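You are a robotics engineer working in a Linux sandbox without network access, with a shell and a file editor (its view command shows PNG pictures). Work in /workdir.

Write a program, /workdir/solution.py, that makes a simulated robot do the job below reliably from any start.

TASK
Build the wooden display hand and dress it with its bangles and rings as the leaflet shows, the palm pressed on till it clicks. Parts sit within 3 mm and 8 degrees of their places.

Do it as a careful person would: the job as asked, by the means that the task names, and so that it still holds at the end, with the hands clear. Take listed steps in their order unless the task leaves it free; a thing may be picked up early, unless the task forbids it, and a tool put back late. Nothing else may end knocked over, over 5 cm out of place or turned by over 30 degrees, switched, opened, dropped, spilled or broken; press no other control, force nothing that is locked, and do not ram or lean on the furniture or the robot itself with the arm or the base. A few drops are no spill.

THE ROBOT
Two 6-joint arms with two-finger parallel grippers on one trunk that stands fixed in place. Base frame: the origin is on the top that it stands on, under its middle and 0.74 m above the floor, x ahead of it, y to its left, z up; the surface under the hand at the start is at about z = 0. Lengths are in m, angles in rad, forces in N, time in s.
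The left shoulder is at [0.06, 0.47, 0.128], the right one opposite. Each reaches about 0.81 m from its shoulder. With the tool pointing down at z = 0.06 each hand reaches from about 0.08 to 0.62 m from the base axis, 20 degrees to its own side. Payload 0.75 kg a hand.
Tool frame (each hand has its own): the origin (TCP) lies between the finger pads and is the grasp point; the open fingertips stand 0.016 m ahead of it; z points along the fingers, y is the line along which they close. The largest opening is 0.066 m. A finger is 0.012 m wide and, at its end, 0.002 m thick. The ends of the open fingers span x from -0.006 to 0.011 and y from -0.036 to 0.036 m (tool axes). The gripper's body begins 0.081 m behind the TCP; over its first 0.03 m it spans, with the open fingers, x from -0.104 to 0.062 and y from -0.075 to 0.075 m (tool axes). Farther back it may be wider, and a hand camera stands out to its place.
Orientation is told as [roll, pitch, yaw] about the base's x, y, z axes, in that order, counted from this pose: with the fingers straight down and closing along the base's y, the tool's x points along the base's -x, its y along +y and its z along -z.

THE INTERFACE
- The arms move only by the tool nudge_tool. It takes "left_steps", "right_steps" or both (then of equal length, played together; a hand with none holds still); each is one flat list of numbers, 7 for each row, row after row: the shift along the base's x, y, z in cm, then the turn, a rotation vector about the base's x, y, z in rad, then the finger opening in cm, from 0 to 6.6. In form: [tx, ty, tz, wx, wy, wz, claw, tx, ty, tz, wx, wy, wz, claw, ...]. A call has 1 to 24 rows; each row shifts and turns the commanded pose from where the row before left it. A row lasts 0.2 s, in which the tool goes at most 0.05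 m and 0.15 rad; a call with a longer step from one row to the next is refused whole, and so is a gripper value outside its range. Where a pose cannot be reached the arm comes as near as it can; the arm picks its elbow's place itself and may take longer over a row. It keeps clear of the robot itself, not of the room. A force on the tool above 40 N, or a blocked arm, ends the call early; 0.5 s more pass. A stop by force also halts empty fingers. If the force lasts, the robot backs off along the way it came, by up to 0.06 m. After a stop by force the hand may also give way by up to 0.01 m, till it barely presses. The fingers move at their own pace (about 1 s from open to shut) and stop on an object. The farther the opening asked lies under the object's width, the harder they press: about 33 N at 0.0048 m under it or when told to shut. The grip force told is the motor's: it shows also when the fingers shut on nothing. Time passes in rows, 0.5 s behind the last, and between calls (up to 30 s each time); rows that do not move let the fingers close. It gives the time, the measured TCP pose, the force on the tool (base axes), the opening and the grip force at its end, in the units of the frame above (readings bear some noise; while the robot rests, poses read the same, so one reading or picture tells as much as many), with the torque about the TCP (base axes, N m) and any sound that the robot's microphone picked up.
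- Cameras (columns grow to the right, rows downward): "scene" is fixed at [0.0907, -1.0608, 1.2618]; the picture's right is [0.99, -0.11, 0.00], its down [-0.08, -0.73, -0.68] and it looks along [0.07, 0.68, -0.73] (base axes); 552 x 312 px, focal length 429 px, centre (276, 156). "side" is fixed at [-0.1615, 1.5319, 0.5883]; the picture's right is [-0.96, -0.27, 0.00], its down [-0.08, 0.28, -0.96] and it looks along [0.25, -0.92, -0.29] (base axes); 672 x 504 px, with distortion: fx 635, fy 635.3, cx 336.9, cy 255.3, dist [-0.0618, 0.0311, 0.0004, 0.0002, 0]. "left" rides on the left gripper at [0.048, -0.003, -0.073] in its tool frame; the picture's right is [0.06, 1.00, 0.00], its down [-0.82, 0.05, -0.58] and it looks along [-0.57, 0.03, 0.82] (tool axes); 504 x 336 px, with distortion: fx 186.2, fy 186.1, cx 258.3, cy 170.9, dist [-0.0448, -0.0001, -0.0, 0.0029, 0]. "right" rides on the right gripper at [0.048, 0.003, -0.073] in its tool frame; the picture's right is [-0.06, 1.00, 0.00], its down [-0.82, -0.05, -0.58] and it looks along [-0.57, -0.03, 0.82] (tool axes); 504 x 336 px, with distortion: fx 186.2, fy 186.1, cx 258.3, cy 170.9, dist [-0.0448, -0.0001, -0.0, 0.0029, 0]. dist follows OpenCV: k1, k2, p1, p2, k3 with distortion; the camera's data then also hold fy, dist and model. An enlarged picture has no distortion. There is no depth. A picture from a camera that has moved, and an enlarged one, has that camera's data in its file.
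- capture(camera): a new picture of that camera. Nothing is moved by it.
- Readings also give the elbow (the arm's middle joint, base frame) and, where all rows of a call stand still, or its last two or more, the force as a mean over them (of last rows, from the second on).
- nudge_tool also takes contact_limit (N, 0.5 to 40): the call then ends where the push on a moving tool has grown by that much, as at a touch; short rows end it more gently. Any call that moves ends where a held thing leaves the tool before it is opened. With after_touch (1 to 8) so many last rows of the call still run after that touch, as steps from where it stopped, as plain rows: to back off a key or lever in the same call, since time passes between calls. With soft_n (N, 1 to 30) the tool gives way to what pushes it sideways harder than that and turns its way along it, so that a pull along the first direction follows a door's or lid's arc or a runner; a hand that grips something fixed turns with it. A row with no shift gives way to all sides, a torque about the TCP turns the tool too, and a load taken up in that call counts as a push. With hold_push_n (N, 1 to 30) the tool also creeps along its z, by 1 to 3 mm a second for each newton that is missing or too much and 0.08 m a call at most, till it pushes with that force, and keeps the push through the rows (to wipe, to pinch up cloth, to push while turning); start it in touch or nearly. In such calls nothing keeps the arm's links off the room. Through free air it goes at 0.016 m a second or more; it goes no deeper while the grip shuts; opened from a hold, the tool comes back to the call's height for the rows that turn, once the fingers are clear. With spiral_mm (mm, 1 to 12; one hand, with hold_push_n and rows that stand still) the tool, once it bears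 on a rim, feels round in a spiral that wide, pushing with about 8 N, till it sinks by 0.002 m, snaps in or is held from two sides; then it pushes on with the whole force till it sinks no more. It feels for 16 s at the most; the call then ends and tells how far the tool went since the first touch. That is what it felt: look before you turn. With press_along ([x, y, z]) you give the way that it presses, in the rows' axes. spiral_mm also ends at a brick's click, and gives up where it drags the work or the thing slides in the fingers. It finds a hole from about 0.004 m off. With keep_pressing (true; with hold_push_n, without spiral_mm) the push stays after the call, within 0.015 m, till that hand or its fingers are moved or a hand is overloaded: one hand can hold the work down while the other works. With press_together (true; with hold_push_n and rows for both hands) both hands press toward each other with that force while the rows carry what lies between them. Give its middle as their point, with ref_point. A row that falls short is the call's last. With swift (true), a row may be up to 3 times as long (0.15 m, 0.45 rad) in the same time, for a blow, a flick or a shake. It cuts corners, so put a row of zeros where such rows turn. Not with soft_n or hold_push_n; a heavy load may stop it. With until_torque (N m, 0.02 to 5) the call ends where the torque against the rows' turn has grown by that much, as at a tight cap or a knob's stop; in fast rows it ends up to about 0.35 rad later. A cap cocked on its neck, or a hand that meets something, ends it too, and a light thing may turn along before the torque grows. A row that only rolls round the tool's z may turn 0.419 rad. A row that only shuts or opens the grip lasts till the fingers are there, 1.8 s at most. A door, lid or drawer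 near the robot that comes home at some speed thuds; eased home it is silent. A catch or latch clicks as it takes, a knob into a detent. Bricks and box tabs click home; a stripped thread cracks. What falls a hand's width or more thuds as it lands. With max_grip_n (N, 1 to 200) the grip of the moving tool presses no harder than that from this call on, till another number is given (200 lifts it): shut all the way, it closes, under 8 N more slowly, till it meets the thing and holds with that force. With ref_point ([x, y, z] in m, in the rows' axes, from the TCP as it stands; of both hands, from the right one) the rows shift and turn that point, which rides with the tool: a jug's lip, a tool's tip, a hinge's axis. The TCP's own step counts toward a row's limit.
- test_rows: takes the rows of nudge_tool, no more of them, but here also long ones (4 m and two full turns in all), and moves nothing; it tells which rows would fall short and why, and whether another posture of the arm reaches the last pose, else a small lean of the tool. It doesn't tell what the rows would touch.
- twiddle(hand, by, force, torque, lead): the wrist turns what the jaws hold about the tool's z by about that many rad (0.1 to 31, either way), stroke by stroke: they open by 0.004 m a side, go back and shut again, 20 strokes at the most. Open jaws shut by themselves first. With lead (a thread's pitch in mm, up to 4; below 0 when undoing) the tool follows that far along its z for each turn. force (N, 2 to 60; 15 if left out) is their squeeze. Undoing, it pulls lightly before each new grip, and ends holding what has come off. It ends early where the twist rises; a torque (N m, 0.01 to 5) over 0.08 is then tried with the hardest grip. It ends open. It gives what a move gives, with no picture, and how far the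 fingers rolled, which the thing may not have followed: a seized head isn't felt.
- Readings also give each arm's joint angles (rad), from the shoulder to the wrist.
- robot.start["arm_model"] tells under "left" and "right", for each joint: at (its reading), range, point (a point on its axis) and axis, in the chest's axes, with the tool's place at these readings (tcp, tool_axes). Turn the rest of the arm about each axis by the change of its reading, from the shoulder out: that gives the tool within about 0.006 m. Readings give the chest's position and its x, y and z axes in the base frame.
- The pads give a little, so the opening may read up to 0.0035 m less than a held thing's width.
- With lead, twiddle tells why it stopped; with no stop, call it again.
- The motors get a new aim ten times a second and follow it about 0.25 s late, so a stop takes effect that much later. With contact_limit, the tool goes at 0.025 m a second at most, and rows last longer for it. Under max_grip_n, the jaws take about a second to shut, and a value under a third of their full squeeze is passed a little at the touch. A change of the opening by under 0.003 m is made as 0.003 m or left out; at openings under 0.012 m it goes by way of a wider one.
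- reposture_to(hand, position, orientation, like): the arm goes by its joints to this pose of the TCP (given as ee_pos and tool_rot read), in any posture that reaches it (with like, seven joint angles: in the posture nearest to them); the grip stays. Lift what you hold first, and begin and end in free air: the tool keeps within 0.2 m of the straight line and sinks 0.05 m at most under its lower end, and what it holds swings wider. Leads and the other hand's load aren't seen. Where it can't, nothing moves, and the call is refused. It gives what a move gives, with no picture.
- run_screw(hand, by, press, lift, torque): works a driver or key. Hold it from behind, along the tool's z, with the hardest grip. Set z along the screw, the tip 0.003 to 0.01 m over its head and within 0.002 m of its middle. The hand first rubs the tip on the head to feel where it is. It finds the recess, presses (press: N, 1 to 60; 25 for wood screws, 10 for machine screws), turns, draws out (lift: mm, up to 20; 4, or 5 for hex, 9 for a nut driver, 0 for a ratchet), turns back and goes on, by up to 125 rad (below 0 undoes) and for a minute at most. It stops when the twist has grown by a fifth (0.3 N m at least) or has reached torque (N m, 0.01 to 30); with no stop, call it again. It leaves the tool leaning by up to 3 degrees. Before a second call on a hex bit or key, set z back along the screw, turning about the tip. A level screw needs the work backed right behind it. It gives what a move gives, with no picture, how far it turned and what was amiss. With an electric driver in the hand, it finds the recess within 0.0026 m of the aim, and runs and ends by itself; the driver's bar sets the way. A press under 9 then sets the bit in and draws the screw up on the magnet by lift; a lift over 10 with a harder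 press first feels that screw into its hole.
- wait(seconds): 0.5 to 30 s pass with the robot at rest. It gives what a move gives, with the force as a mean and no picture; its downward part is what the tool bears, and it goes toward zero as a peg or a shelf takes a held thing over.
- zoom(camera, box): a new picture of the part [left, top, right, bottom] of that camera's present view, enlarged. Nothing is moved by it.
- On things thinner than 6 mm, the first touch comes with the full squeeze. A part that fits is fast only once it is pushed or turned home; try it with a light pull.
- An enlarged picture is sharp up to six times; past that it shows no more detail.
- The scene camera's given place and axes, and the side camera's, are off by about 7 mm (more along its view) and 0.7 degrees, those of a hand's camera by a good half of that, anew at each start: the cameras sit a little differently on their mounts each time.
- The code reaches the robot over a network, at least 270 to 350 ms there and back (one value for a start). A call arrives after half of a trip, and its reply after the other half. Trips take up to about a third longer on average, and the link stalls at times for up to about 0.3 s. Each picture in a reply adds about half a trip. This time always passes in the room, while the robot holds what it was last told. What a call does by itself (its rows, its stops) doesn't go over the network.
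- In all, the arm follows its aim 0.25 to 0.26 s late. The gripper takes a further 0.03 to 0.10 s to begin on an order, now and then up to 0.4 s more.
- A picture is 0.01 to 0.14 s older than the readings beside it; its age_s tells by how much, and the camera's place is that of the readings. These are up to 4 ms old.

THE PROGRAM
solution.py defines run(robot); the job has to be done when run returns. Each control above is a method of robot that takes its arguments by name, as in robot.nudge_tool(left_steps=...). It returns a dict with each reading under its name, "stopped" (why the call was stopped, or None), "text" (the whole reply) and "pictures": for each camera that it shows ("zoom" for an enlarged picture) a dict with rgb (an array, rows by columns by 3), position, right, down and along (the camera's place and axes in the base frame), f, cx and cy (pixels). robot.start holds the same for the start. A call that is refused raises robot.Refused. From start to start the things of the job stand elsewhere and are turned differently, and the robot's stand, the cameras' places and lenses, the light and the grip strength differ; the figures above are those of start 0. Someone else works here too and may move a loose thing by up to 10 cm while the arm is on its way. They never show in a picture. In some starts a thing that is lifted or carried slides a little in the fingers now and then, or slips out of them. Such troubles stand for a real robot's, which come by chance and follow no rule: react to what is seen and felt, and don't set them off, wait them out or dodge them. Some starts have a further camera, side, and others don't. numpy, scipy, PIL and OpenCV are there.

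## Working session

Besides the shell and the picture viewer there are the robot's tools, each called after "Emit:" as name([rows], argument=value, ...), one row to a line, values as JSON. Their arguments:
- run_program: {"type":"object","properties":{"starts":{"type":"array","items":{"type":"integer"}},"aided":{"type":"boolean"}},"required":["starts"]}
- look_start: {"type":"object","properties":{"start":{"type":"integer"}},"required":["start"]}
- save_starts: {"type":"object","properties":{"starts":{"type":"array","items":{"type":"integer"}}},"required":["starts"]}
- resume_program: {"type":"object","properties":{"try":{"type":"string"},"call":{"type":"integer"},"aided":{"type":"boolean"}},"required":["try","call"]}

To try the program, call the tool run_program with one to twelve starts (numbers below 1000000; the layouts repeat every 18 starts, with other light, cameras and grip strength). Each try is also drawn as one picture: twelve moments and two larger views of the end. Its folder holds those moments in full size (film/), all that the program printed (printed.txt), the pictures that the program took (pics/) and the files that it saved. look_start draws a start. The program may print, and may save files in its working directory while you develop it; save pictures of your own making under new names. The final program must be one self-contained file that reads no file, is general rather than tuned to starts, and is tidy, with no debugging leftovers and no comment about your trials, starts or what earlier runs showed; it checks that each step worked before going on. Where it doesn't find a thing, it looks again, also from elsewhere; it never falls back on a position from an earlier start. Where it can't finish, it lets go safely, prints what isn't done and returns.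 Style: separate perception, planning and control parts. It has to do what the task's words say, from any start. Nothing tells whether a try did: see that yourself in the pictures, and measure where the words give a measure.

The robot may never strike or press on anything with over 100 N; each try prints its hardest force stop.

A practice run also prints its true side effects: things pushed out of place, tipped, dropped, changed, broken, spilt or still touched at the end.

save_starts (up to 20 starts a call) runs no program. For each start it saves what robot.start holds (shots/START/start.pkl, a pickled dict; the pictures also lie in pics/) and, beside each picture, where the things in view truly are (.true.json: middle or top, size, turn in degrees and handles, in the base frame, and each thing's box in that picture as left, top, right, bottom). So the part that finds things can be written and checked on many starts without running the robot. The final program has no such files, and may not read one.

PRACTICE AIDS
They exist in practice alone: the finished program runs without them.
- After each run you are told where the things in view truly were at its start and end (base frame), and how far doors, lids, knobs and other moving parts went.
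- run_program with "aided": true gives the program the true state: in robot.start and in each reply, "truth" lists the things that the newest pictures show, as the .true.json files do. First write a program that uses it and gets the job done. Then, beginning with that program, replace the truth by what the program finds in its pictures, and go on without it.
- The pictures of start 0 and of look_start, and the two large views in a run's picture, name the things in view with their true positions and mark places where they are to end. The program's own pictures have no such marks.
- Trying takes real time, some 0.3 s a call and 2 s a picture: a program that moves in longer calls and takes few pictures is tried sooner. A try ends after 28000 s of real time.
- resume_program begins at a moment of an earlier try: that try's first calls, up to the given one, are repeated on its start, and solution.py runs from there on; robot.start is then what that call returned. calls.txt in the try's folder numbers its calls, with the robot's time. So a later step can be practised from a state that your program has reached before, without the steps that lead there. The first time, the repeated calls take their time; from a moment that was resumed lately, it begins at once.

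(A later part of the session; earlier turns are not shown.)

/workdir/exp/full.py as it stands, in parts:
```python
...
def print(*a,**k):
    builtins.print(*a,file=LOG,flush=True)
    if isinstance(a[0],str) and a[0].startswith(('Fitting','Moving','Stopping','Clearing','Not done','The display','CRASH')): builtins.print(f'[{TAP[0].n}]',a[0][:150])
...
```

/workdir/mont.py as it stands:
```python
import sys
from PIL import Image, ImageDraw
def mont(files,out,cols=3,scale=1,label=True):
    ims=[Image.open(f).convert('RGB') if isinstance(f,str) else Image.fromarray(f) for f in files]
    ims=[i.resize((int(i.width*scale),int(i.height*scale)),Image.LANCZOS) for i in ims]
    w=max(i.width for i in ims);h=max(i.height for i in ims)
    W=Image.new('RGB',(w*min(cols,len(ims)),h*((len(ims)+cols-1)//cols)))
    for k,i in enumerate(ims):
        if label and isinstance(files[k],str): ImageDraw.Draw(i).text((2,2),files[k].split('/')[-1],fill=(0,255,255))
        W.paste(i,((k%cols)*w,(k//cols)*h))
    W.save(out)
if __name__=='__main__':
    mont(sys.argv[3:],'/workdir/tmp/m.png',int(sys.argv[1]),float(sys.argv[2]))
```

Emit:
run_program(starts=[5004,180,199,218,237,256,275,294,313,332,351,370])

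```text
start 5004: the program ran to its end; ended at 953 s after 621 calls; force stops 0; side effects: none; picture: runs/033_start5004/film.png
truly, at the start (base frame, m): display foot middle [0.314, 0.021, 0.06], turned 60.0 degrees; wooden wrist middle [0.111, 0.251, 0.038], turned -161.0 degrees; resin bangle middle [0.403, -0.148, 0.008], turned -28.0 degrees; resin bangle middle [0.165, -0.046, 0.008], turned 79.0 degrees; resin bangle middle [0.2, -0.257, 0.008], turned -170.0 degrees; wooden thumb middle [0.072, 0.034, 0.032], turned 154.0 degrees; medium wooden finger middle [0.255, 0.349, 0.049], turned -62.0 degrees; long wooden finger middle [0.295, 0.273, 0.056], turned -62.0 degrees; medium wooden finger middle [0.335, 0.197, 0.049], turned -62.0 degrees; short wooden finger middle [0.275, 0.311, 0.041], turned -62.0 degrees; band ring middle [0.243, 0.245, 0.023], turned -62.0 degrees; band ring middle [0.276, 0.184, 0.023], turned -62.0 degrees; band ring middle [0.21, 0.307, 0.023], turned -62.0 degrees; wooden palm middle [0.36, -0.349, 0.015], turned 178.0 degrees; leaflet middle [0.506, 0.338, 0.133], turned -90.0 degrees; peg board middle [0.265, 0.257, 0.012], turned -62.0 degrees
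truly, at the end (base frame, m): display foot middle [0.305, 0.024, 0.06], turned 148.0 degrees; wooden wrist middle [0.306, 0.026, 0.058], turned -149.0 degrees; resin bangle middle [0.305, 0.024, 0.028], turned 60.0 degrees; resin bangle middle [0.307, 0.026, 0.043], turned 127.0 degrees; resin bangle middle [0.304, 0.025, 0.058], turned -53.0 degrees; wooden thumb middle [0.364, -0.019, 0.172], turned -3.0 degrees; medium wooden finger middle [0.332, 0.004, 0.211], turned -155.0 degrees; long wooden finger middle [0.314, 0.017, 0.221], turned -130.0 degrees; medium wooden finger middle [0.296, 0.031, 0.211], turned -112.0 degrees; short wooden finger middle [0.277, 0.044, 0.2], turned -29.0 degrees; band ring middle [0.333, 0.005, 0.189], turned -95.0 degrees; band ring middle [0.296, 0.032, 0.189], turned 1.0 degrees; band ring middle [0.297, 0.032, 0.198], turned 8.0 degrees; wooden palm middle [0.316, 0.016, 0.141], turned 144.0 degrees; leaflet middle [0.506, 0.338, 0.133], turned -90.0 degrees; peg board middle [0.266, 0.258, 0.012], turned -62.0 degrees
Fitting the white bangle: the white bangle is not where it was.
The display hand is built and dressed.

start 180: the program ran to its end; ended at 982 s after 640 calls; force stops 0; side effects: none; picture: runs/033_start180/film.png
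truly, at the start (base frame, m): display foot middle [0.314, 0.021, 0.06], turned 60.0 degrees; wooden wrist middle [0.111, 0.251, 0.038], turned -161.0 degrees; resin bangle middle [0.403, -0.148, 0.008], turned -28.0 degrees; resin bangle middle [0.165, -0.046, 0.008], turned 79.0 degrees; resin bangle middle [0.2, -0.257, 0.008], turned -170.0 degrees; wooden thumb middle [0.072, 0.034, 0.032], turned 154.0 degrees; medium wooden finger middle [0.255, 0.349, 0.049], turned -62.0 degrees; long wooden finger middle [0.295, 0.273, 0.056], turned -62.0 degrees; medium wooden finger middle [0.335, 0.197, 0.049], turned -62.0 degrees; short wooden finger middle [0.275, 0.311, 0.041], turned -62.0 degrees; band ring middle [0.243, 0.245, 0.023], turned -62.0 degrees; band ring middle [0.276, 0.184, 0.023], turned -62.0 degrees; band ring middle [0.21, 0.307, 0.023], turned -62.0 degrees; wooden palm middle [0.36, -0.349, 0.015], turned 178.0 degrees; leaflet middle [0.506, 0.338, 0.133], turned -90.0 degrees; peg board middle [0.265, 0.257, 0.012], turned -62.0 degrees
truly, at the end (base frame, m): display foot middle [0.307, 0.022, 0.06], turned 149.0 degrees; wooden wrist middle [0.308, 0.024, 0.058], turned -147.0 degrees; resin bangle middle [0.307, 0.023, 0.028], turned 58.0 degrees; resin bangle middle [0.308, 0.023, 0.043], turned 98.0 degrees; resin bangle middle [0.309, 0.024, 0.058], turned 71.0 degrees; wooden thumb middle [0.367, -0.02, 0.172], turned -13.0 degrees; medium wooden finger middle [0.336, 0.002, 0.211], turned -151.0 degrees; long wooden finger middle [0.317, 0.016, 0.221], turned -110.0 degrees; medium wooden finger middle [0.298, 0.029, 0.211], turned -106.0 degrees; short wooden finger middle [0.279, 0.043, 0.2], turned -48.0 degrees; band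 ring middle [0.336, 0.002, 0.189], turned -93.0 degrees; band ring middle [0.298, 0.028, 0.189], turned -3.0 degrees; band ring middle [0.298, 0.03, 0.198], turned -1.0 degrees; wooden palm middle [0.319, 0.014, 0.141], turned 145.0 degrees; leaflet middle [0.506, 0.338, 0.133], turned -90.0 degrees; peg board middle [0.264, 0.259, 0.012], turned -62.0 degrees
The display hand is built and dressed.

start 199: the program ran to its end; ended at 897 s after 605 calls; force stops 0; side effects: none; picture: runs/033_start199/film.png
truly, at the start (base frame, m): display foot middle [0.351, 0.036, 0.06], turned 15.0 degrees; wooden wrist middle [0.184, -0.035, 0.038], turned -27.0 degrees; resin bangle middle [0.181, -0.344, 0.008], turned 95.0 degrees; resin bangle middle [0.182, -0.195, 0.008], turned -2.0 degrees; resin bangle middle [0.566, -0.181, 0.008], turned -139.0 degrees; wooden thumb middle [0.396, 0.196, 0.032], turned 31.0 degrees; medium wooden finger middle [0.275, 0.348, 0.049], turned -73.0 degrees; long wooden finger middle [0.3, 0.266, 0.056], turned -73.0 degrees; medium wooden finger middle [0.325, 0.183, 0.049], turned -73.0 degrees; short wooden finger middle [0.288, 0.307, 0.041], turned -73.0 degrees; band ring middle [0.244, 0.249, 0.023], turned -73.0 degrees; band ring middle [0.264, 0.182, 0.023], turned -73.0 degrees; band ring middle [0.223, 0.316, 0.023], turned -73.0 degrees; wooden palm middle [0.381, -0.104, 0.015], turned -14.0 degrees; leaflet middle [0.584, 0.372, 0.133], turned -97.0 degrees; peg board middle [0.268, 0.256, 0.012], turned -73.0 degrees
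truly, at the end (base frame, m): display foot middle [0.284, 0.046, 0.06], turned 104.0 degrees; wooden wrist middle [0.285, 0.046, 0.058], turned -11.0 degrees; resin bangle middle [0.283, 0.046, 0.028], turned -125.0 degrees; resin bangle middle [0.286, 0.045, 0.043], turned -32.0 degrees; resin bangle middle [0.286, 0.046, 0.058], turned -94.0 degrees; wooden thumb middle [0.298, -0.026, 0.172], turned 67.0 degrees; medium wooden finger middle [0.29, 0.012, 0.211], turned -66.0 degrees; long wooden finger middle [0.286, 0.034, 0.221], turned -60.0 degrees; medium wooden finger middle [0.282, 0.057, 0.211], turned -42.0 degrees; short wooden finger middle [0.278, 0.08, 0.2], turned -64.0 degrees; band ring middle [0.29, 0.011, 0.189], turned -152.0 degrees; band ring middle [0.283, 0.056, 0.189], turned -128.0 degrees; band ring middle [0.283, 0.056, 0.198], turned -170.0 degrees; wooden palm middle [0.287, 0.032, 0.141], turned 101.0 degrees; peg board middle [0.268, 0.258, 0.012], turned -73.0 degrees; leaflet middle [0.584, 0.372, 0.133], turned -97.0 degrees
The display hand is built and dressed.

start 218: the program ran to its end; ended at 1074 s after 648 calls; force stops 0; side effects: none; picture: runs/033_start218/film.png
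truly, at the start (base frame, m): display foot middle [0.25, -0.135, 0.06], turned 120.0 degrees; wooden wrist middle [0.421, 0.023, 0.038], turned -9.0 degrees; resin bangle middle [0.271, -0.339, 0.008], turned 88.0 degrees; resin bangle middle [0.152, -0.315, 0.008], turned 41.0 degrees; resin bangle middle [0.24, -0.496, 0.008], turned -83.0 degrees; wooden thumb middle [0.333, -0.008, 0.032], turned 85.0 degrees; medium wooden finger middle [0.241, 0.212, 0.049], turned -82.0 degrees; long wooden finger middle [0.253, 0.127, 0.056], turned -82.0 degrees; medium wooden finger middle [0.265, 0.041, 0.049], turned -82.0 degrees; short wooden finger middle [0.247, 0.169, 0.041], turned -82.0 degrees; band ring middle [0.185, 0.188, 0.023], turned -82.0 degrees; wooden palm middle [0.535, -0.2, 0.015], turned 92.0 degrees; peg board middle [0.22, 0.122, 0.012], turned -82.0 degrees; leaflet middle [0.616, 0.178, 0.133], turned -97.0 degrees
truly, at the end (base frame, m): display foot middle [0.244, -0.1, 0.06], turned 160.0 degrees; wooden wrist middle [0.243, -0.1, 0.058], turned -32.0 degrees; resin bangle middle [0.244, -0.098, 0.028], turned 39.0 degrees; resin bangle middle [0.244, -0.099, 0.043], turned 21.0 degrees; resin bangle middle [0.244, -0.1, 0.058], turned -26.0 degrees; wooden thumb middle [0.312, -0.128, 0.172], turned 87.0 degrees; medium wooden finger middle [0.275, -0.113, 0.211], turned 3.0 degrees; long wooden finger middle [0.255, -0.105, 0.221], turned -147.0 degrees; medium wooden finger middle [0.233, -0.096, 0.211], turned -99.0 degrees; short wooden finger middle [0.212, -0.088, 0.2], turned -34.0 degrees; band ring middle [0.275, -0.114, 0.189], turned -10.0 degrees; band ring middle [0.233, -0.097, 0.189], turned -157.0 degrees; band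 ring middle [0.234, -0.096, 0.198], turned 177.0 degrees; wooden palm middle [0.257, -0.106, 0.141], turned 158.0 degrees; peg board middle [0.22, 0.122, 0.012], turned -82.0 degrees
Moving the foot: the right arm was stopped in row 4 (right hand): the held thing left the tool; the commanded pose is now the measured one.
The display hand is built and dressed.

start 237: the program ran to its end; ended at 1261 s after 745 calls; force stops 1, the hardest at 40 N; side effects: none; picture: runs/033_start237/film.png
truly, at the start (base frame, m): display foot middle [0.137, 0.081, 0.06], turned -85.0 degrees; wooden wrist middle [0.009, -0.197, 0.038], turned -32.0 degrees; resin bangle middle [0.122, -0.268, 0.008], turned 136.0 degrees; resin bangle middle [0.294, 0.079, 0.008], turned 52.0 degrees; resin bangle middle [0.248, -0.265, 0.008], turned -51.0 degrees; wooden thumb middle [0.0, 0.23, 0.032], turned 144.0 degrees; medium wooden finger middle [0.325, 0.372, 0.049], turned -119.0 degrees; long wooden finger middle [0.284, 0.297, 0.056], turned -119.0 degrees; medium wooden finger middle [0.243, 0.221, 0.049], turned -119.0 degrees; short wooden finger middle [0.305, 0.334, 0.041], turned -119.0 degrees; band ring middle [0.232, 0.325, 0.023], turned -119.0 degrees; band ring middle [0.199, 0.264, 0.023], turned -119.0 degrees; band ring middle [0.266, 0.386, 0.023], turned -119.0 degrees; wooden palm middle [0.14, -0.067, 0.015], turned 163.0 degrees; peg board middle [0.255, 0.313, 0.012], turned -119.0 degrees; leaflet middle [0.501, 0.254, 0.133], turned -99.0 degrees
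truly, at the end (base frame, m): display foot middle [0.113, 0.136, 0.06], turned -173.0 degrees; wooden wrist middle [0.113, 0.136, 0.058], turned -5.0 degrees; resin bangle middle [0.113, 0.137, 0.028], turned -121.0 degrees; resin bangle middle [0.112, 0.136, 0.043], turned 93.0 degrees; resin bangle middle [0.112, 0.137, 0.058], turned 48.0 degrees; wooden thumb middle [0.185, 0.143, 0.172], turned -123.0 degrees; medium wooden finger middle [0.147, 0.14, 0.211], turned -94.0 degrees; long wooden finger middle [0.124, 0.137, 0.221], turned -18.0 degrees; medium wooden finger middle [0.102, 0.135, 0.211], turned -23.0 degrees; short wooden finger middle [0.078, 0.133, 0.2], turned -13.0 degrees; band ring middle [0.147, 0.14, 0.189], turned -178.0 degrees; band ring middle [0.101, 0.135, 0.189], turned -98.0 degrees; band ring middle [0.102, 0.134, 0.198], turned -85.0 degrees; wooden palm middle [0.127, 0.138, 0.141], turned -175.0 degrees; peg board middle [0.254, 0.314, 0.012], turned -119.0 degrees; leaflet middle [0.501, 0.254, 0.133], turned -99.0 degrees
Moving the foot: the right arm was stopped in row 2 (right hand): the force on the tool passed its limit at 40 N (the readings are from after the stop); the commanded pose is now the measured one.
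The display hand is built and dressed.

start 256: the program ran to its end; ended at 938 s after 578 calls; force stops 0; side effects: none; picture: runs/033_start256/film.png
truly, at the start (base frame, m): display foot middle [0.284, 0.135, 0.06], turned 26.0 degrees; wooden wrist middle [0.054, -0.096, 0.038], turned -174.0 degrees; resin bangle middle [0.239, -0.295, 0.008], turned 58.0 degrees; resin bangle middle [0.375, -0.047, 0.008], turned 154.0 degrees; resin bangle middle [0.5, -0.198, 0.008], turned 145.0 degrees; wooden thumb middle [0.346, 0.472, 0.032], turned 150.0 degrees; medium wooden finger middle [0.278, 0.473, 0.049], turned -87.0 degrees; long wooden finger middle [0.283, 0.387, 0.056], turned -87.0 degrees; medium wooden finger middle [0.288, 0.301, 0.049], turned -87.0 degrees; short wooden finger middle [0.281, 0.43, 0.041], turned -87.0 degrees; band ring middle [0.224, 0.384, 0.023], turned -87.0 degrees; band ring middle [0.228, 0.314, 0.023], turned -87.0 degrees; band ring middle [0.22, 0.454, 0.023], turned -87.0 degrees; wooden palm middle [0.076, -0.208, 0.015], turned -12.0 degrees; peg board middle [0.25, 0.385, 0.012], turned -87.0 degrees; leaflet middle [0.633, 0.41, 0.133], turned -91.0 degrees
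truly, at the end (base frame, m): display foot middle [0.263, 0.101, 0.06], turned 99.0 degrees; wooden wrist middle [0.262, 0.101, 0.058], turned -159.0 degrees; resin bangle middle [0.262, 0.101, 0.028], turned -160.0 degrees; resin bangle middle [0.261, 0.101, 0.043], turned 155.0 degrees; resin bangle middle [0.263, 0.101, 0.058], turned -154.0 degrees; wooden thumb middle [0.269, 0.028, 0.172], turned -160.0 degrees; medium wooden finger middle [0.266, 0.067, 0.211], turned -87.0 degrees; long wooden finger middle [0.263, 0.09, 0.221], turned -93.0 degrees; medium wooden finger middle [0.261, 0.113, 0.211], turned -85.0 degrees; short wooden finger middle [0.26, 0.135, 0.2], turned -99.0 degrees; band ring middle [0.265, 0.066, 0.189], turned -39.0 degrees; band ring middle [0.261, 0.113, 0.189], turned -69.0 degrees; band ring middle [0.261, 0.113, 0.198], turned 83.0 degrees; wooden palm middle [0.264, 0.087, 0.141], turned 95.0 degrees; peg board middle [0.249, 0.386, 0.012], turned -87.0 degrees; leaflet middle [0.633, 0.41, 0.133], turned -91.0 degrees
The display hand is built and dressed.

start 275: the program ran to its end; ended at 952 s after 593 calls; force stops 0; side effects: none; picture: runs/033_start275/film.png
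truly, at the start (base frame, m): display foot middle [0.185, -0.065, 0.06], turned 97.0 degrees; wooden wrist middle [0.234, -0.205, 0.038], turned -51.0 degrees; resin bangle middle [0.052, -0.318, 0.008], turned 128.0 degrees; resin bangle middle [0.245, -0.323, 0.008], turned -88.0 degrees; resin bangle middle [0.389, -0.204, 0.008], turned 6.0 degrees; wooden thumb middle [0.325, 0.06, 0.032], turned -42.0 degrees; medium wooden finger middle [0.171, 0.287, 0.049], turned -76.0 degrees; long wooden finger middle [0.192, 0.203, 0.056], turned -76.0 degrees; medium wooden finger middle [0.214, 0.12, 0.049], turned -76.0 degrees; short wooden finger middle [0.181, 0.245, 0.041], turned -76.0 degrees; band ring middle [0.135, 0.189, 0.023], turned -76.0 degrees; band ring middle [0.152, 0.121, 0.023], turned -76.0 degrees; band ring middle [0.117, 0.256, 0.023], turned -76.0 degrees; wooden palm middle [0.011, -0.127, 0.015], turned 22.0 degrees; leaflet middle [0.518, 0.241, 0.133], turned -98.0 degrees; peg board middle [0.16, 0.195, 0.012], turned -76.0 degrees
truly, at the end (base frame, m): display foot middle [0.185, -0.065, 0.06], turned 98.0 degrees; wooden wrist middle [0.185, -0.065, 0.058], turned -34.0 degrees; resin bangle middle [0.186, -0.064, 0.028], turned -121.0 degrees; resin bangle middle [0.186, -0.064, 0.043], turned 10.0 degrees; resin bangle middle [0.186, -0.063, 0.058], turned 43.0 degrees; wooden thumb middle [0.194, -0.138, 0.172], turned -79.0 degrees; medium wooden finger middle [0.19, -0.099, 0.211], turned -28.0 degrees; long wooden finger middle [0.187, -0.076, 0.221], turned -118.0 degrees; medium wooden finger middle [0.184, -0.054, 0.211], turned -55.0 degrees; short wooden finger middle [0.181, -0.031, 0.2], turned -61.0 degrees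; band ring middle [0.19, -0.1, 0.189], turned -76.0 degrees; band ring middle [0.184, -0.053, 0.189], turned -34.0 degrees; band ring middle [0.183, -0.054, 0.198], turned 24.0 degrees; wooden palm middle [0.187, -0.079, 0.141], turned 97.0 degrees; leaflet middle [0.518, 0.241, 0.133], turned -98.0 degrees; necklace case middle [0.56, -0.54, 0.053], turned -87.0 degrees
The display hand is built and dressed.

start 294: the program ran to its end; ended at 993 s after 622 calls; force stops 0; side effects: none; picture: runs/033_start294/film.png
truly, at the start (base frame, m): display foot middle [0.185, -0.031, 0.06], turned -89.0 degrees; wooden wrist middle [-0.074, -0.072, 0.038], turned -87.0 degrees; resin bangle middle [0.153, -0.339, 0.008], turned -11.0 degrees; resin bangle middle [0.189, -0.239, 0.008], turned 5.0 degrees; resin bangle middle [0.346, -0.082, 0.008], turned -105.0 degrees; wooden thumb middle [0.316, 0.057, 0.032], turned -28.0 degrees; medium wooden finger middle [0.309, 0.357, 0.049], turned -101.0 degrees; long wooden finger middle [0.293, 0.273, 0.056], turned -101.0 degrees; medium wooden finger middle [0.277, 0.188, 0.049], turned -101.0 degrees; short wooden finger middle [0.301, 0.315, 0.041], turned -101.0 degrees; band ring middle [0.235, 0.284, 0.023], turned -101.0 degrees; band ring middle [0.222, 0.215, 0.023], turned -101.0 degrees; band ring middle [0.248, 0.353, 0.023], turned -101.0 degrees; wooden palm middle [0.342, -0.377, 0.015], turned 111.0 degrees; necklace case middle [0.56, -0.44, 0.053], turned -87.0 degrees; necklace case middle [0.56, -0.44, 0.018], turned -94.0 degrees
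truly, at the end (base frame, m): display foot middle [0.202, 0.082, 0.06], turned -179.0 degrees; wooden wrist middle [0.202, 0.083, 0.058], turned -28.0 degrees; resin bangle middle [0.203, 0.083, 0.028], turned -146.0 degrees; resin bangle middle [0.202, 0.085, 0.043], turned 23.0 degrees; resin bangle middle [0.202, 0.084, 0.058], turned -79.0 degrees; wooden thumb middle [0.275, 0.081, 0.172], turned 76.0 degrees; medium wooden finger middle [0.237, 0.081, 0.211], turned -117.0 degrees; long wooden finger middle [0.213, 0.082, 0.221], turned -121.0 degrees; medium wooden finger middle [0.191, 0.082, 0.211], turned -21.0 degrees; short wooden finger middle [0.167, 0.083, 0.2], turned -129.0 degrees; band ring middle [0.237, 0.081, 0.189], turned 106.0 degrees; band ring middle [0.191, 0.082, 0.189], turned 0.0 degrees; band ring middle [0.192, 0.082, 0.198], turned -137.0 degrees; wooden palm middle [0.216, 0.082, 0.141], turned 179.0 degrees; peg board middle [0.26, 0.279, 0.012], turned -100.0 degrees; necklace case middle [0.56, -0.44, 0.053], turned -87.0 degrees
The display hand is built and dressed.

start 313: the program ran to its end; ended at 1005 s after 656 calls; force stops 0; side effects: none; picture: runs/033_start313/film.png
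truly, at the start (base frame, m): display foot middle [0.186, -0.062, 0.06], turned -91.0 degrees; wooden wrist middle [0.347, -0.024, 0.038], turned -33.0 degrees; resin bangle middle [0.148, -0.28, 0.008], turned 126.0 degrees; resin bangle middle [0.416, -0.142, 0.008], turned 171.0 degrees; resin bangle middle [0.348, -0.426, 0.008], turned -22.0 degrees; wooden thumb middle [0.208, 0.092, 0.032], turned 118.0 degrees; medium wooden finger middle [0.443, 0.218, 0.049], turned -120.0 degrees; long wooden finger middle [0.4, 0.144, 0.056], turned -120.0 degrees; medium wooden finger middle [0.357, 0.07, 0.049], turned -120.0 degrees; short wooden finger middle [0.422, 0.181, 0.041], turned -120.0 degrees; band ring middle [0.349, 0.174, 0.023], turned -120.0 degrees; band ring middle [0.314, 0.113, 0.023], turned -120.0 degrees; band ring middle [0.384, 0.234, 0.023], turned -120.0 degrees; wooden palm middle [0.423, -0.277, 0.015], turned -179.0 degrees; peg board middle [0.371, 0.161, 0.012], turned -120.0 degrees; leaflet middle [0.602, 0.061, 0.133], turned -90.0 degrees
truly, at the end (base frame, m): display foot middle [0.187, -0.026, 0.06], turned 117.0 degrees; wooden wrist middle [0.188, -0.027, 0.058], turned -50.0 degrees; resin bangle middle [0.187, -0.028, 0.028], turned -179.0 degrees; resin bangle middle [0.188, -0.027, 0.043], turned -147.0 degrees; resin bangle middle [0.189, -0.026, 0.058], turned 116.0 degrees; wooden thumb middle [0.218, -0.093, 0.172], turned 179.0 degrees; medium wooden finger middle [0.202, -0.058, 0.211], turned -126.0 degrees; long wooden finger middle [0.192, -0.037, 0.221], turned 173.0 degrees; medium wooden finger middle [0.183, -0.016, 0.211], turned -104.0 degrees; short wooden finger middle [0.173, 0.005, 0.2], turned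 -123.0 degrees; band ring middle [0.203, -0.057, 0.189], turned 174.0 degrees; band ring middle [0.184, -0.016, 0.189], turned -154.0 degrees; band ring middle [0.182, -0.016, 0.198], turned 176.0 degrees; wooden palm middle [0.193, -0.039, 0.141], turned 114.0 degrees; peg board middle [0.371, 0.162, 0.012], turned -120.0 degrees
Fitting the red bangle: the white bangle is not where it was.
The display hand is built and dressed.

start 332: the program ran to its end; ended at 950 s after 606 calls; force stops 0; side effects: none; picture: runs/033_start332/film.png
truly, at the start (base frame, m): display foot middle [0.272, -0.022, 0.06], turned 114.0 degrees; wooden wrist middle [0.139, -0.184, 0.038], turned 77.0 degrees; resin bangle middle [0.231, -0.367, 0.008], turned -142.0 degrees; resin bangle middle [0.368, -0.48, 0.008], turned -122.0 degrees; resin bangle middle [0.49, -0.232, 0.008], turned -73.0 degrees; wooden thumb middle [0.407, 0.013, 0.032], turned -65.0 degrees; medium wooden finger middle [0.262, 0.271, 0.049], turned -110.0 degrees; long wooden finger middle [0.233, 0.19, 0.056], turned -110.0 degrees; medium wooden finger middle [0.205, 0.109, 0.049], turned -110.0 degrees; short wooden finger middle [0.248, 0.231, 0.041], turned -110.0 degrees; band ring middle [0.178, 0.21, 0.023], turned -110.0 degrees; band ring middle [0.154, 0.144, 0.023], turned -110.0 degrees; band ring middle [0.201, 0.276, 0.023], turned -110.0 degrees; wooden palm middle [0.341, -0.218, 0.015], turned -160.0 degrees; peg board middle [0.202, 0.202, 0.012], turned -110.0 degrees; leaflet middle [0.57, 0.189, 0.133], turned -88.0 degrees
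truly, at the end (base frame, m): display foot middle [0.272, -0.022, 0.06], turned 114.0 degrees; wooden wrist middle [0.273, -0.022, 0.058], turned 62.0 degrees; resin bangle middle [0.274, -0.022, 0.028], turned -26.0 degrees; resin bangle middle [0.272, -0.021, 0.043], turned 8.0 degrees; resin bangle middle [0.272, -0.021, 0.058], turned 22.0 degrees; wooden thumb middle [0.303, -0.089, 0.172], turned -157.0 degrees; medium wooden finger middle [0.287, -0.053, 0.211], turned -95.0 degrees; long wooden finger middle [0.277, -0.033, 0.221], turned -150.0 degrees; medium wooden finger middle [0.268, -0.011, 0.211], turned -71.0 degrees; short wooden finger middle [0.258, 0.009, 0.2], turned -83.0 degrees; band ring middle [0.287, -0.053, 0.19], turned -95.0 degrees; band ring middle [0.268, -0.011, 0.189], turned -54.0 degrees; band ring middle [0.268, -0.011, 0.198], turned -31.0 degrees; wooden palm middle [0.278, -0.035, 0.141], turned 114.0 degrees; peg board middle [0.203, 0.203, 0.012], turned -110.0 degrees; necklace case middle [0.61, -0.49, 0.053], turned -87.0 degrees
The display hand is built and dressed.

start 351: the program ran to its end; ended at 963 s after 620 calls; force stops 0; side effects: none; picture: runs/033_start351/film.png
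truly, at the start (base frame, m): display foot middle [0.442, -0.006, 0.06], turned 18.0 degrees; wooden wrist middle [0.122, -0.28, 0.038], turned -91.0 degrees; resin bangle middle [0.248, -0.396, 0.008], turned 40.0 degrees; resin bangle middle [0.282, -0.238, 0.008], turned 174.0 degrees; resin bangle middle [0.476, -0.311, 0.008], turned 141.0 degrees; wooden thumb middle [0.385, 0.131, 0.032], turned 44.0 degrees; medium wooden finger middle [0.284, 0.339, 0.049], turned -92.0 degrees; long wooden finger middle [0.281, 0.253, 0.056], turned -92.0 degrees; medium wooden finger middle [0.278, 0.167, 0.049], turned -92.0 degrees; short wooden finger middle [0.282, 0.296, 0.041], turned -92.0 degrees; band ring middle [0.222, 0.255, 0.023], turned -92.0 degrees; band ring middle [0.22, 0.185, 0.023], turned -92.0 degrees; band ring middle [0.224, 0.325, 0.023], turned -92.0 degrees; wooden palm middle [0.256, -0.032, 0.015], turned 45.0 degrees; peg board middle [0.247, 0.254, 0.012], turned -92.0 degrees; leaflet middle [0.537, 0.369, 0.133], turned -89.0 degrees
truly, at the end (base frame, m): display foot middle [0.434, 0.0, 0.06], turned 88.0 degrees; wooden wrist middle [0.434, 0.0, 0.058], turned 146.0 degrees; resin bangle middle [0.436, 0.001, 0.028], turned 173.0 degrees; resin bangle middle [0.435, 0.002, 0.043], turned -112.0 degrees; resin bangle middle [0.436, 0.0, 0.058], turned -172.0 degrees; wooden thumb middle [0.428, -0.073, 0.172], turned -38.0 degrees; medium wooden finger middle [0.431, -0.034, 0.211], turned -6.0 degrees; long wooden finger middle [0.434, -0.012, 0.221], turned 164.0 degrees; medium wooden finger middle [0.435, 0.012, 0.211], turned 9.0 degrees; short wooden finger middle [0.438, 0.035, 0.2], turned -84.0 degrees; band ring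 middle [0.431, -0.035, 0.189], turned -67.0 degrees; band ring middle [0.436, 0.011, 0.189], turned 133.0 degrees; band ring middle [0.436, 0.012, 0.198], turned -81.0 degrees; wooden palm middle [0.433, -0.014, 0.141], turned 85.0 degrees; leaflet middle [0.537, 0.369, 0.133], turned -89.0 degrees; peg board middle [0.247, 0.255, 0.012], turned -92.0 degrees
The display hand is built and dressed.

start 370: the program ran to its end; ended at 1048 s after 659 calls; force stops 0; side effects: none; picture: runs/033_start370/film.png
truly, at the start (base frame, m): display foot middle [0.251, -0.08, 0.06], turned -135.0 degrees; wooden wrist middle [0.286, -0.235, 0.038], turned -128.0 degrees; resin bangle middle [0.192, -0.26, 0.008], turned -171.0 degrees; resin bangle middle [0.089, -0.322, 0.008], turned 12.0 degrees; resin bangle middle [0.472, -0.236, 0.008], turned 11.0 degrees; wooden thumb middle [0.287, 0.093, 0.032], turned -119.0 degrees; medium wooden finger middle [0.207, 0.265, 0.049], turned -125.0 degrees; long wooden finger middle [0.157, 0.194, 0.056], turned -125.0 degrees; medium wooden finger middle [0.108, 0.123, 0.049], turned -125.0 degrees; short wooden finger middle [0.182, 0.229, 0.041], turned -125.0 degrees; band ring middle [0.109, 0.228, 0.023], turned -125.0 degrees; band ring middle [0.069, 0.17, 0.023], turned -125.0 degrees; band ring middle [0.149, 0.285, 0.023], turned -125.0 degrees; wooden palm middle [0.263, -0.387, 0.015], turned -159.0 degrees; leaflet middle [0.527, 0.105, 0.133], turned -83.0 degrees; peg board middle [0.13, 0.213, 0.012], turned -125.0 degrees
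truly, at the end (base frame, m): display foot middle [0.205, -0.022, 0.06], turned -168.0 degrees; wooden wrist middle [0.205, -0.02, 0.058], turned -115.0 degrees; resin bangle middle [0.204, -0.019, 0.028], turned 119.0 degrees; resin bangle middle [0.206, -0.02, 0.043], turned 73.0 degrees; resin bangle middle [0.205, -0.02, 0.058], turned -16.0 degrees; wooden thumb middle [0.277, -0.009, 0.172], turned -137.0 degrees; medium wooden finger middle [0.239, -0.016, 0.211], turned -93.0 degrees; long wooden finger middle [0.216, -0.02, 0.221], turned -106.0 degrees; medium wooden finger middle [0.193, -0.024, 0.211], turned 167.0 degrees; short wooden finger middle [0.171, -0.028, 0.2], turned -138.0 degrees; band ring middle [0.24, -0.016, 0.189], turned 101.0 degrees; band ring middle [0.193, -0.024, 0.189], turned 159.0 degrees; band ring middle [0.193, -0.024, 0.198], turned -146.0 degrees; wooden palm middle [0.219, -0.019, 0.141], turned -170.0 degrees; peg board middle [0.131, 0.213, 0.012], turned -125.0 degrees; necklace case middle [0.61, -0.49, 0.053], turned -87.0 degrees
Fitting the wrist: the right arm was stopped in row 1 (right hand): the held thing left the tool; the commanded pose is now the measured one.
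The display hand is built and dressed.
```

```bash
cd /workdir; cat > ends.py <<'E'
"""end views of runs: review pictures"""
import sys,glob,cv2,numpy as np
from mont import mont
ims=[]
for d in sorted(glob.glob(f'runs/{sys.argv[1]}_*')):
    fs=sorted((f for f in glob.glob(d+'/pics/*.png')),key=lambda f:int(f.split('/')[-1].split('_')[0]))
    calls=[l.split()[3] for l in open(d+'/calls.txt')]
    pc=[i for i,c in enumerate(calls) if c in('capture','zoom')]
    k=max([j for j in range(len(pc)-7) if pc[j+7]-pc[j]==7],default=len(pc)-8); off=len(fs)-len(pc)
    x=cv2.imread(fs[off+k])[...,::-1]
    im=x[:,84:420].copy(); cv2.putText(im,d.split('start')[1],(2,14),0,0.55,(255,255,0)); ims.append(im)
mont(ims,'tmp/m.png',4,1)
E
python3 ends.py 033; ls runs/033_start237 runs/033_start237/film; grep -n -i "stop\|limit" runs/033_start237/calls.txt | cut -c1-300; grep -n -i "stop\|left the" runs/033_start370/calls.txt | cut -c1-300
```

```text
runs/033_start237:
calls.txt
film
film.png
pics
printed.txt
solution.py

runs/033_start237/film:
00_0s.png
01_37s.png
02_101s.png
03_146s.png
04_212s.png
05_299s.png
06_460s.png
07_634s.png
08_781s.png
09_915s.png
10_1132s.png
11_1261s.png
```

View /workdir/tmp/m.png

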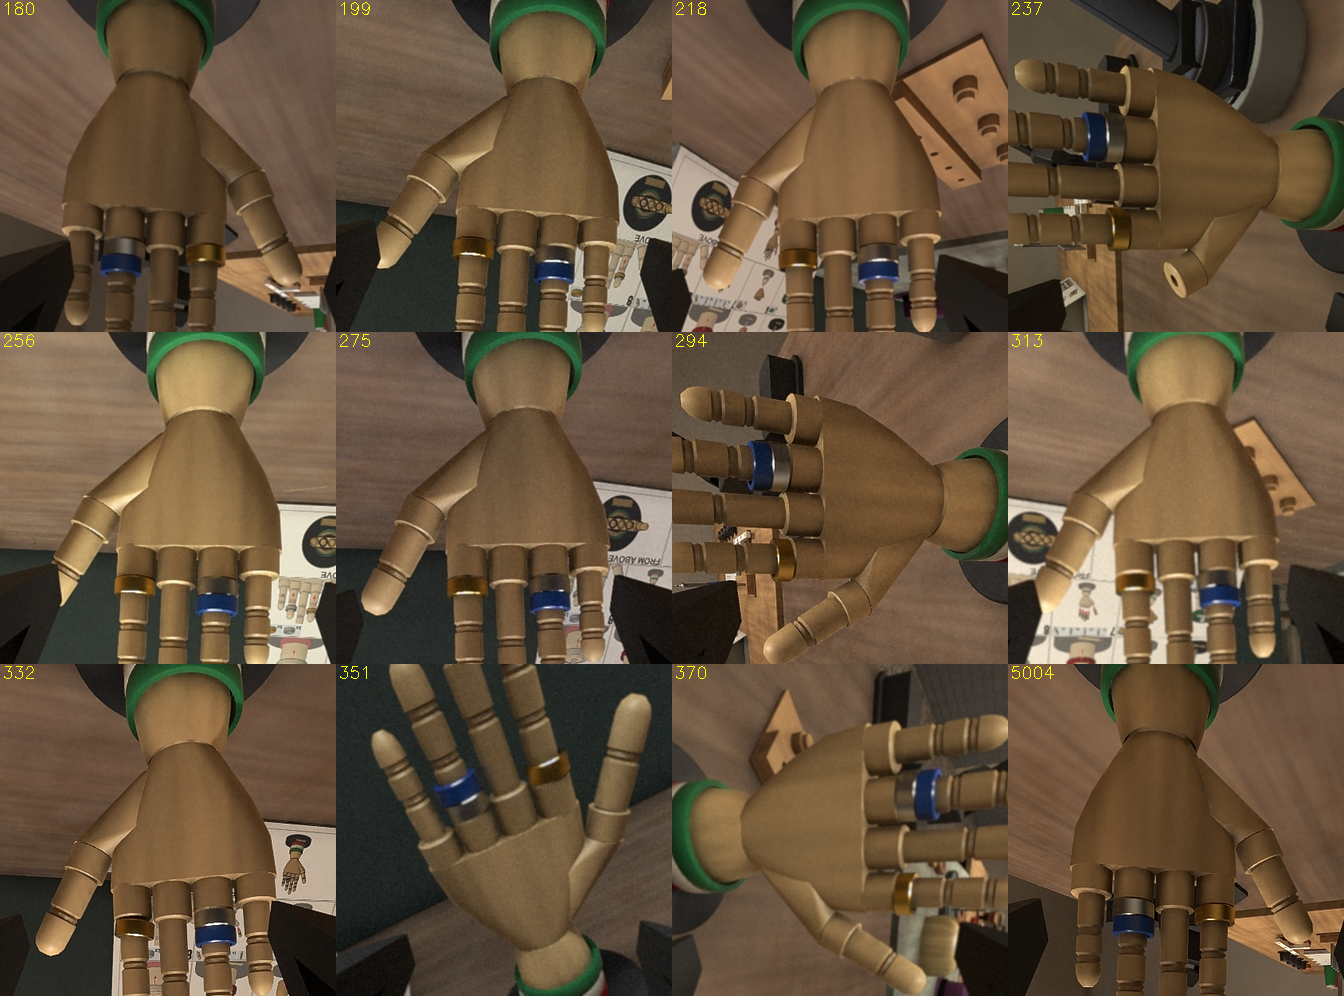

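View /workdir/runs/033_start237/film.png

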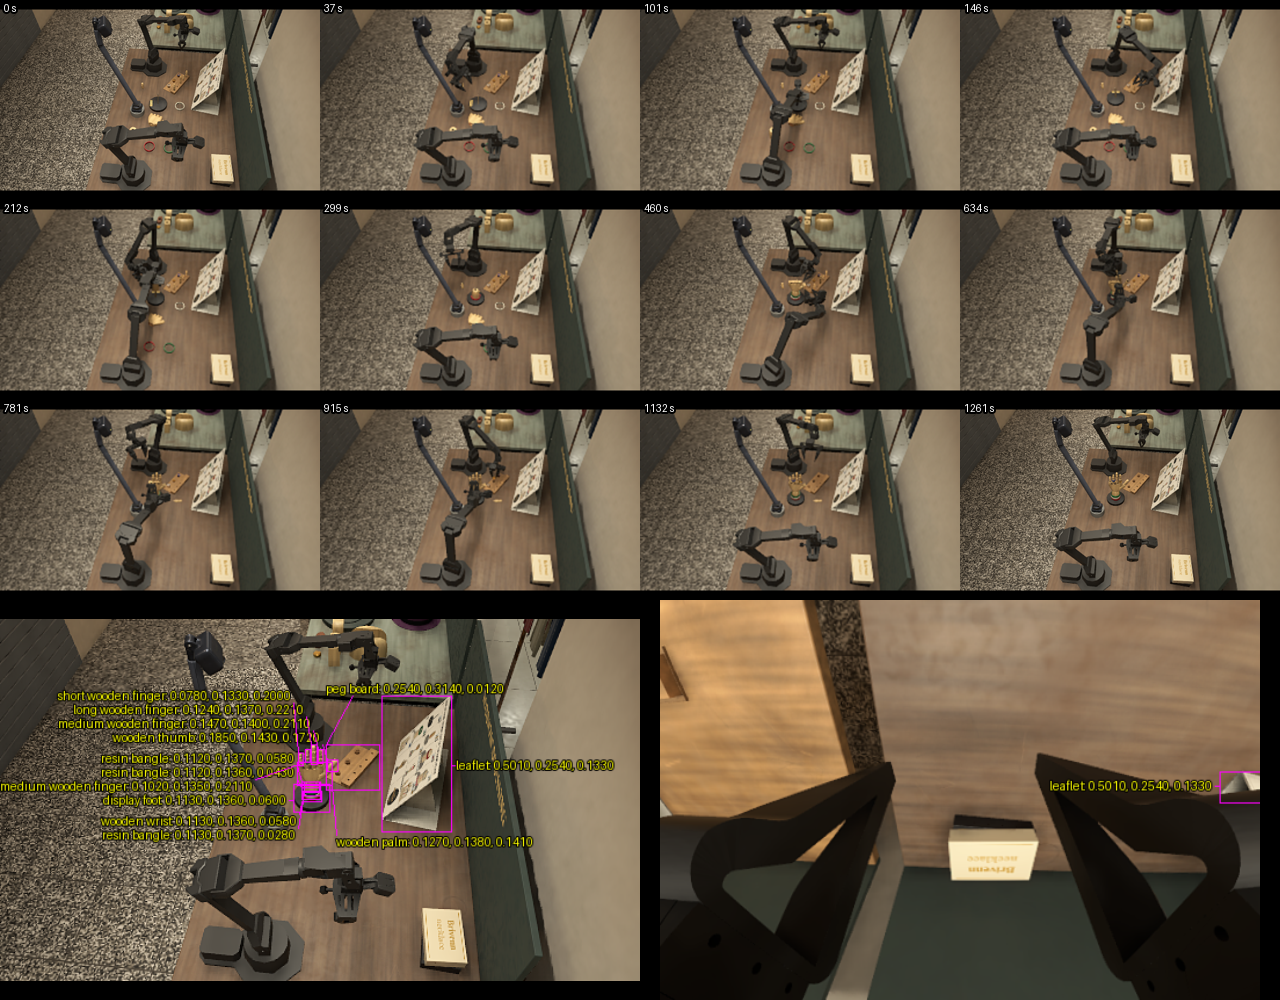

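```bash
cd /workdir && head -5 runs/033_start237/calls.txt | cut -c1-250; awk '{print $1,$2,$3,$4,$5}' runs/033_start237/calls.txt | cut -c1-40 | tail -110 | paste - - - - | cut -c1-200; ls runs/033_start237/pics | wc -l; cat mont.py
```

```text
1 1.4 s nudge_tool
2 3.6 s nudge_tool
3 5.1 s nudge_tool
4 7.1 s nudge_tool
5 7.4 s capture
636 1036.2 s nudge_tool 	637 1036.5 s zoom 	638 1040.7 s nudge_tool 	639 1044.3 s nudge_tool 
640 1044.6 s zoom 	641 1045.0 s zoom 	642 1047.4 s nudge_tool 	643 1047.7 s zoom 
644 1048.1 s zoom 	645 1049.8 s nudge_tool 	646 1051.7 s nudge_tool 	647 1052.0 s zoom 
648 1052.4 s zoom 	649 1055.5 s nudge_tool 	650 1055.8 s zoom 	651 1056.3 s zoom 
652 1059.2 s nudge_tool 	653 1059.5 s zoom 	654 1060.0 s zoom 	655 1062.3 s nudge_tool 
656 1064.7 s nudge_tool 	657 1065.0 s zoom 	658 1069.0 s nudge_tool 	659 1073.5 s nudge_tool 
660 1077.0 s nudge_tool 	661 1077.3 s zoom 	662 1078.0 s zoom 	663 1078.6 s zoom 
664 1079.2 s zoom 	665 1079.8 s zoom 	666 1080.5 s zoom 	667 1081.1 s zoom 
668 1081.7 s zoom 	669 1087.0 s nudge_tool 	670 1091.7 s nudge_tool 	671 1092.0 s zoom 
672 1097.6 s nudge_tool 	673 1102.2 s nudge_tool 	674 1102.5 s zoom 	675 1105.8 s nudge_tool 
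676 1106.1 s zoom 	677 1110.8 s nudge_tool 	678 1114.7 s nudge_tool 	679 1115.0 s zoom 
680 1117.2 s nudge_tool 	681 1117.5 s zoom 	682 1122.1 s nudge_tool 	683 1126.0 s nudge_tool 
684 1126.2 s zoom 	685 1129.2 s nudge_tool 	686 1129.6 s zoom 	687 1132.1 s nudge_tool 
688 1132.4 s zoom 	689 1136.7 s nudge_tool 	690 1137.0 s zoom 	691 1140.2 s nudge_tool 
692 1140.5 s zoom 	693 1149.9 s nudge_tool 	694 1153.7 s nudge_tool 	695 1154.0 s zoom 
696 1162.0 s nudge_tool 	697 1162.3 s zoom 	698 1171.6 s nudge_tool 	699 1172.0 s zoom 
700 1178.8 s nudge_tool 	701 1179.1 s capture 	702 1179.8 s zoom 	703 1180.6 s zoom 
704 1186.9 s nudge_tool 	705 1187.2 s zoom 	706 1193.2 s nudge_tool 	707 1193.5 s capture 
708 1194.1 s zoom 	709 1195.9 s nudge_tool 	710 1196.2 s zoom 	711 1197.7 s nudge_tool 
712 1198.9 s nudge_tool 	713 1200.9 s nudge_tool 	714 1202.2 s nudge_tool 	715 1203.6 s nudge_tool 
716 1205.8 s nudge_tool 	717 1207.5 s nudge_tool 	718 1207.8 s zoom 	719 1212.7 s nudge_tool 
720 1217.1 s nudge_tool 	721 1220.8 s nudge_tool 	722 1224.1 s nudge_tool 	723 1224.4 s zoom 
724 1224.8 s zoom 	725 1227.0 s nudge_tool 	726 1227.4 s zoom 	727 1227.8 s zoom 
728 1229.5 s nudge_tool 	729 1231.3 s nudge_tool 	730 1231.7 s zoom 	731 1232.1 s zoom 
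732 1236.8 s nudge_tool 	733 1237.1 s zoom 	734 1237.6 s zoom 	735 1239.7 s nudge_tool 
736 1240.0 s zoom 	737 1240.5 s zoom 	738 1242.4 s nudge_tool 	739 1244.9 s nudge_tool 
740 1245.2 s zoom 	741 1247.2 s nudge_tool 	742 1252.7 s nudge_tool 	743 1254.4 s nudge_tool 
744 1257.9 s nudge_tool 	745 1261.1 s nudge_tool 		
612
import sys
from PIL import Image, ImageDraw
def mont(files,out,cols=3,scale=1,label=True):
    ims=[Image.open(f).convert('RGB') if isinstance(f,str) else Image.fromarray(f) for f in files]
    ims=[i.resize((int(i.width*scale),int(i.height*scale)),Image.LANCZOS) for i in ims]
    w=max(i.width for i in ims);h=max(i.height for i in ims)
    W=Image.new('RGB',(w*min(cols,len(ims)),h*((len(ims)+cols-1)//cols)))
    for k,i in enumerate(ims):
        if label and isinstance(files[k],str): ImageDraw.Draw(i).text((2,2),files[k].split('/')[-1],fill=(0,255,255))
        W.paste(i,((k%cols)*w,(k//cols)*h))
    W.save(out)
if __name__=='__main__':
    mont(sys.argv[3:],'/workdir/tmp/m.png',int(sys.argv[1]),float(sys.argv[2]))
```

```bash
cd /workdir; cat > pix.py <<'E'
"""pix.py RUNDIR t0 t1 [step] [scale] [cols]: the program's pictures between two times"""
import sys,glob,cv2,numpy as np
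from mont import mont
d=sys.argv[1]; t0,t1=map(float,sys.argv[2:4]); step=int(sys.argv[4]) if len(sys.argv)>4 else 1
scale=float(sys.argv[5]) if len(sys.argv)>5 else .4; cols=int(sys.argv[6]) if len(sys.argv)>6 else 7
fs=sorted((f for f in glob.glob(d+'/pics/*.png')),key=lambda f:int(f.split('/')[-1].split('_')[0]))
calls=[l.split() for l in open(d+'/calls.txt')]
pc=[c for c in calls if c[3] in('capture','zoom')]; off=len(fs)-len(pc); ims=[]
for j,c in enumerate(pc):
    if t0<=float(c[1])<=t1:
        im=cv2.resize(cv2.imread(fs[off+j])[...,::-1],(int(504*scale),int(336*scale)),interpolation=cv2.INTER_AREA).copy()
        cv2.putText(im,f'{c[0]} {float(c[1]):.0f}s',(2,12),0,0.42,(255,255,0)); ims.append(im)
print(len(ims)); mont(ims[::step],'tmp/m.png',cols,1)
E
python3 pix.py runs/033_start237 530 760 1 0.36 8
```

```text
60
```

View /workdir/tmp/m.png

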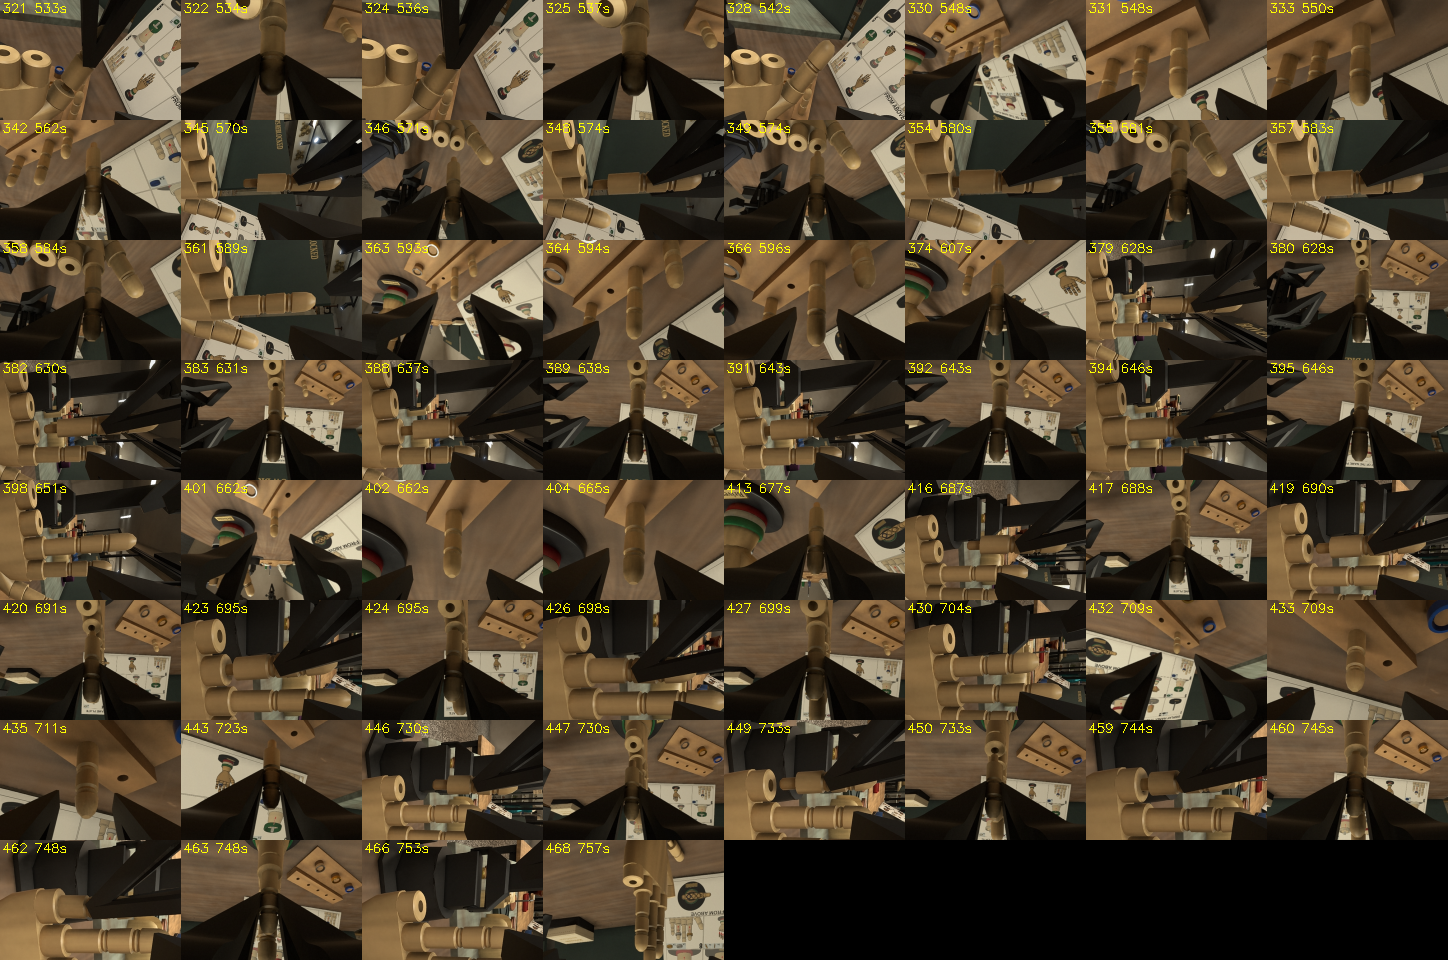

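```bash
cd /workdir && python3 pix.py runs/033_start237 743 830 1 0.55 5; cp tmp/m.png tmp/m1.png; python3 mont.py 2 1.3 runs/033_start237/film/0[789]* runs/033_start237/film/10*; sed -n 455,500p runs/033_start237/calls.txt | paste - - - - - 
```

```text
19
455 739.8 s nudge_tool	456 741.0 s nudge_tool	457 742.2 s nudge_tool	458 744.0 s nudge_tool	459 744.4 s zoom
460 744.9 s zoom	461 747.7 s nudge_tool	462 748.0 s zoom	463 748.4 s zoom	464 750.4 s nudge_tool
465 752.9 s nudge_tool	466 753.2 s zoom	467 756.4 s nudge_tool	468 756.7 s zoom	469 760.9 s nudge_tool
470 764.3 s nudge_tool	471 764.6 s zoom	472 766.8 s nudge_tool	473 767.1 s zoom	474 771.5 s nudge_tool
475 774.9 s nudge_tool	476 775.2 s zoom	477 778.2 s nudge_tool	478 778.5 s zoom	479 781.2 s nudge_tool
480 781.5 s zoom	481 785.9 s nudge_tool	482 786.2 s zoom	483 789.9 s nudge_tool	484 790.2 s zoom
485 795.7 s nudge_tool	486 796.0 s zoom	487 800.3 s nudge_tool	488 804.0 s nudge_tool	489 804.3 s zoom
490 807.2 s nudge_tool	491 807.6 s zoom	492 813.4 s nudge_tool	493 813.8 s capture	494 814.4 s zoom
495 818.8 s nudge_tool	496 819.1 s zoom	497 825.2 s nudge_tool	498 830.9 s nudge_tool	499 831.1 s capture
500 831.7 s zoom				
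```

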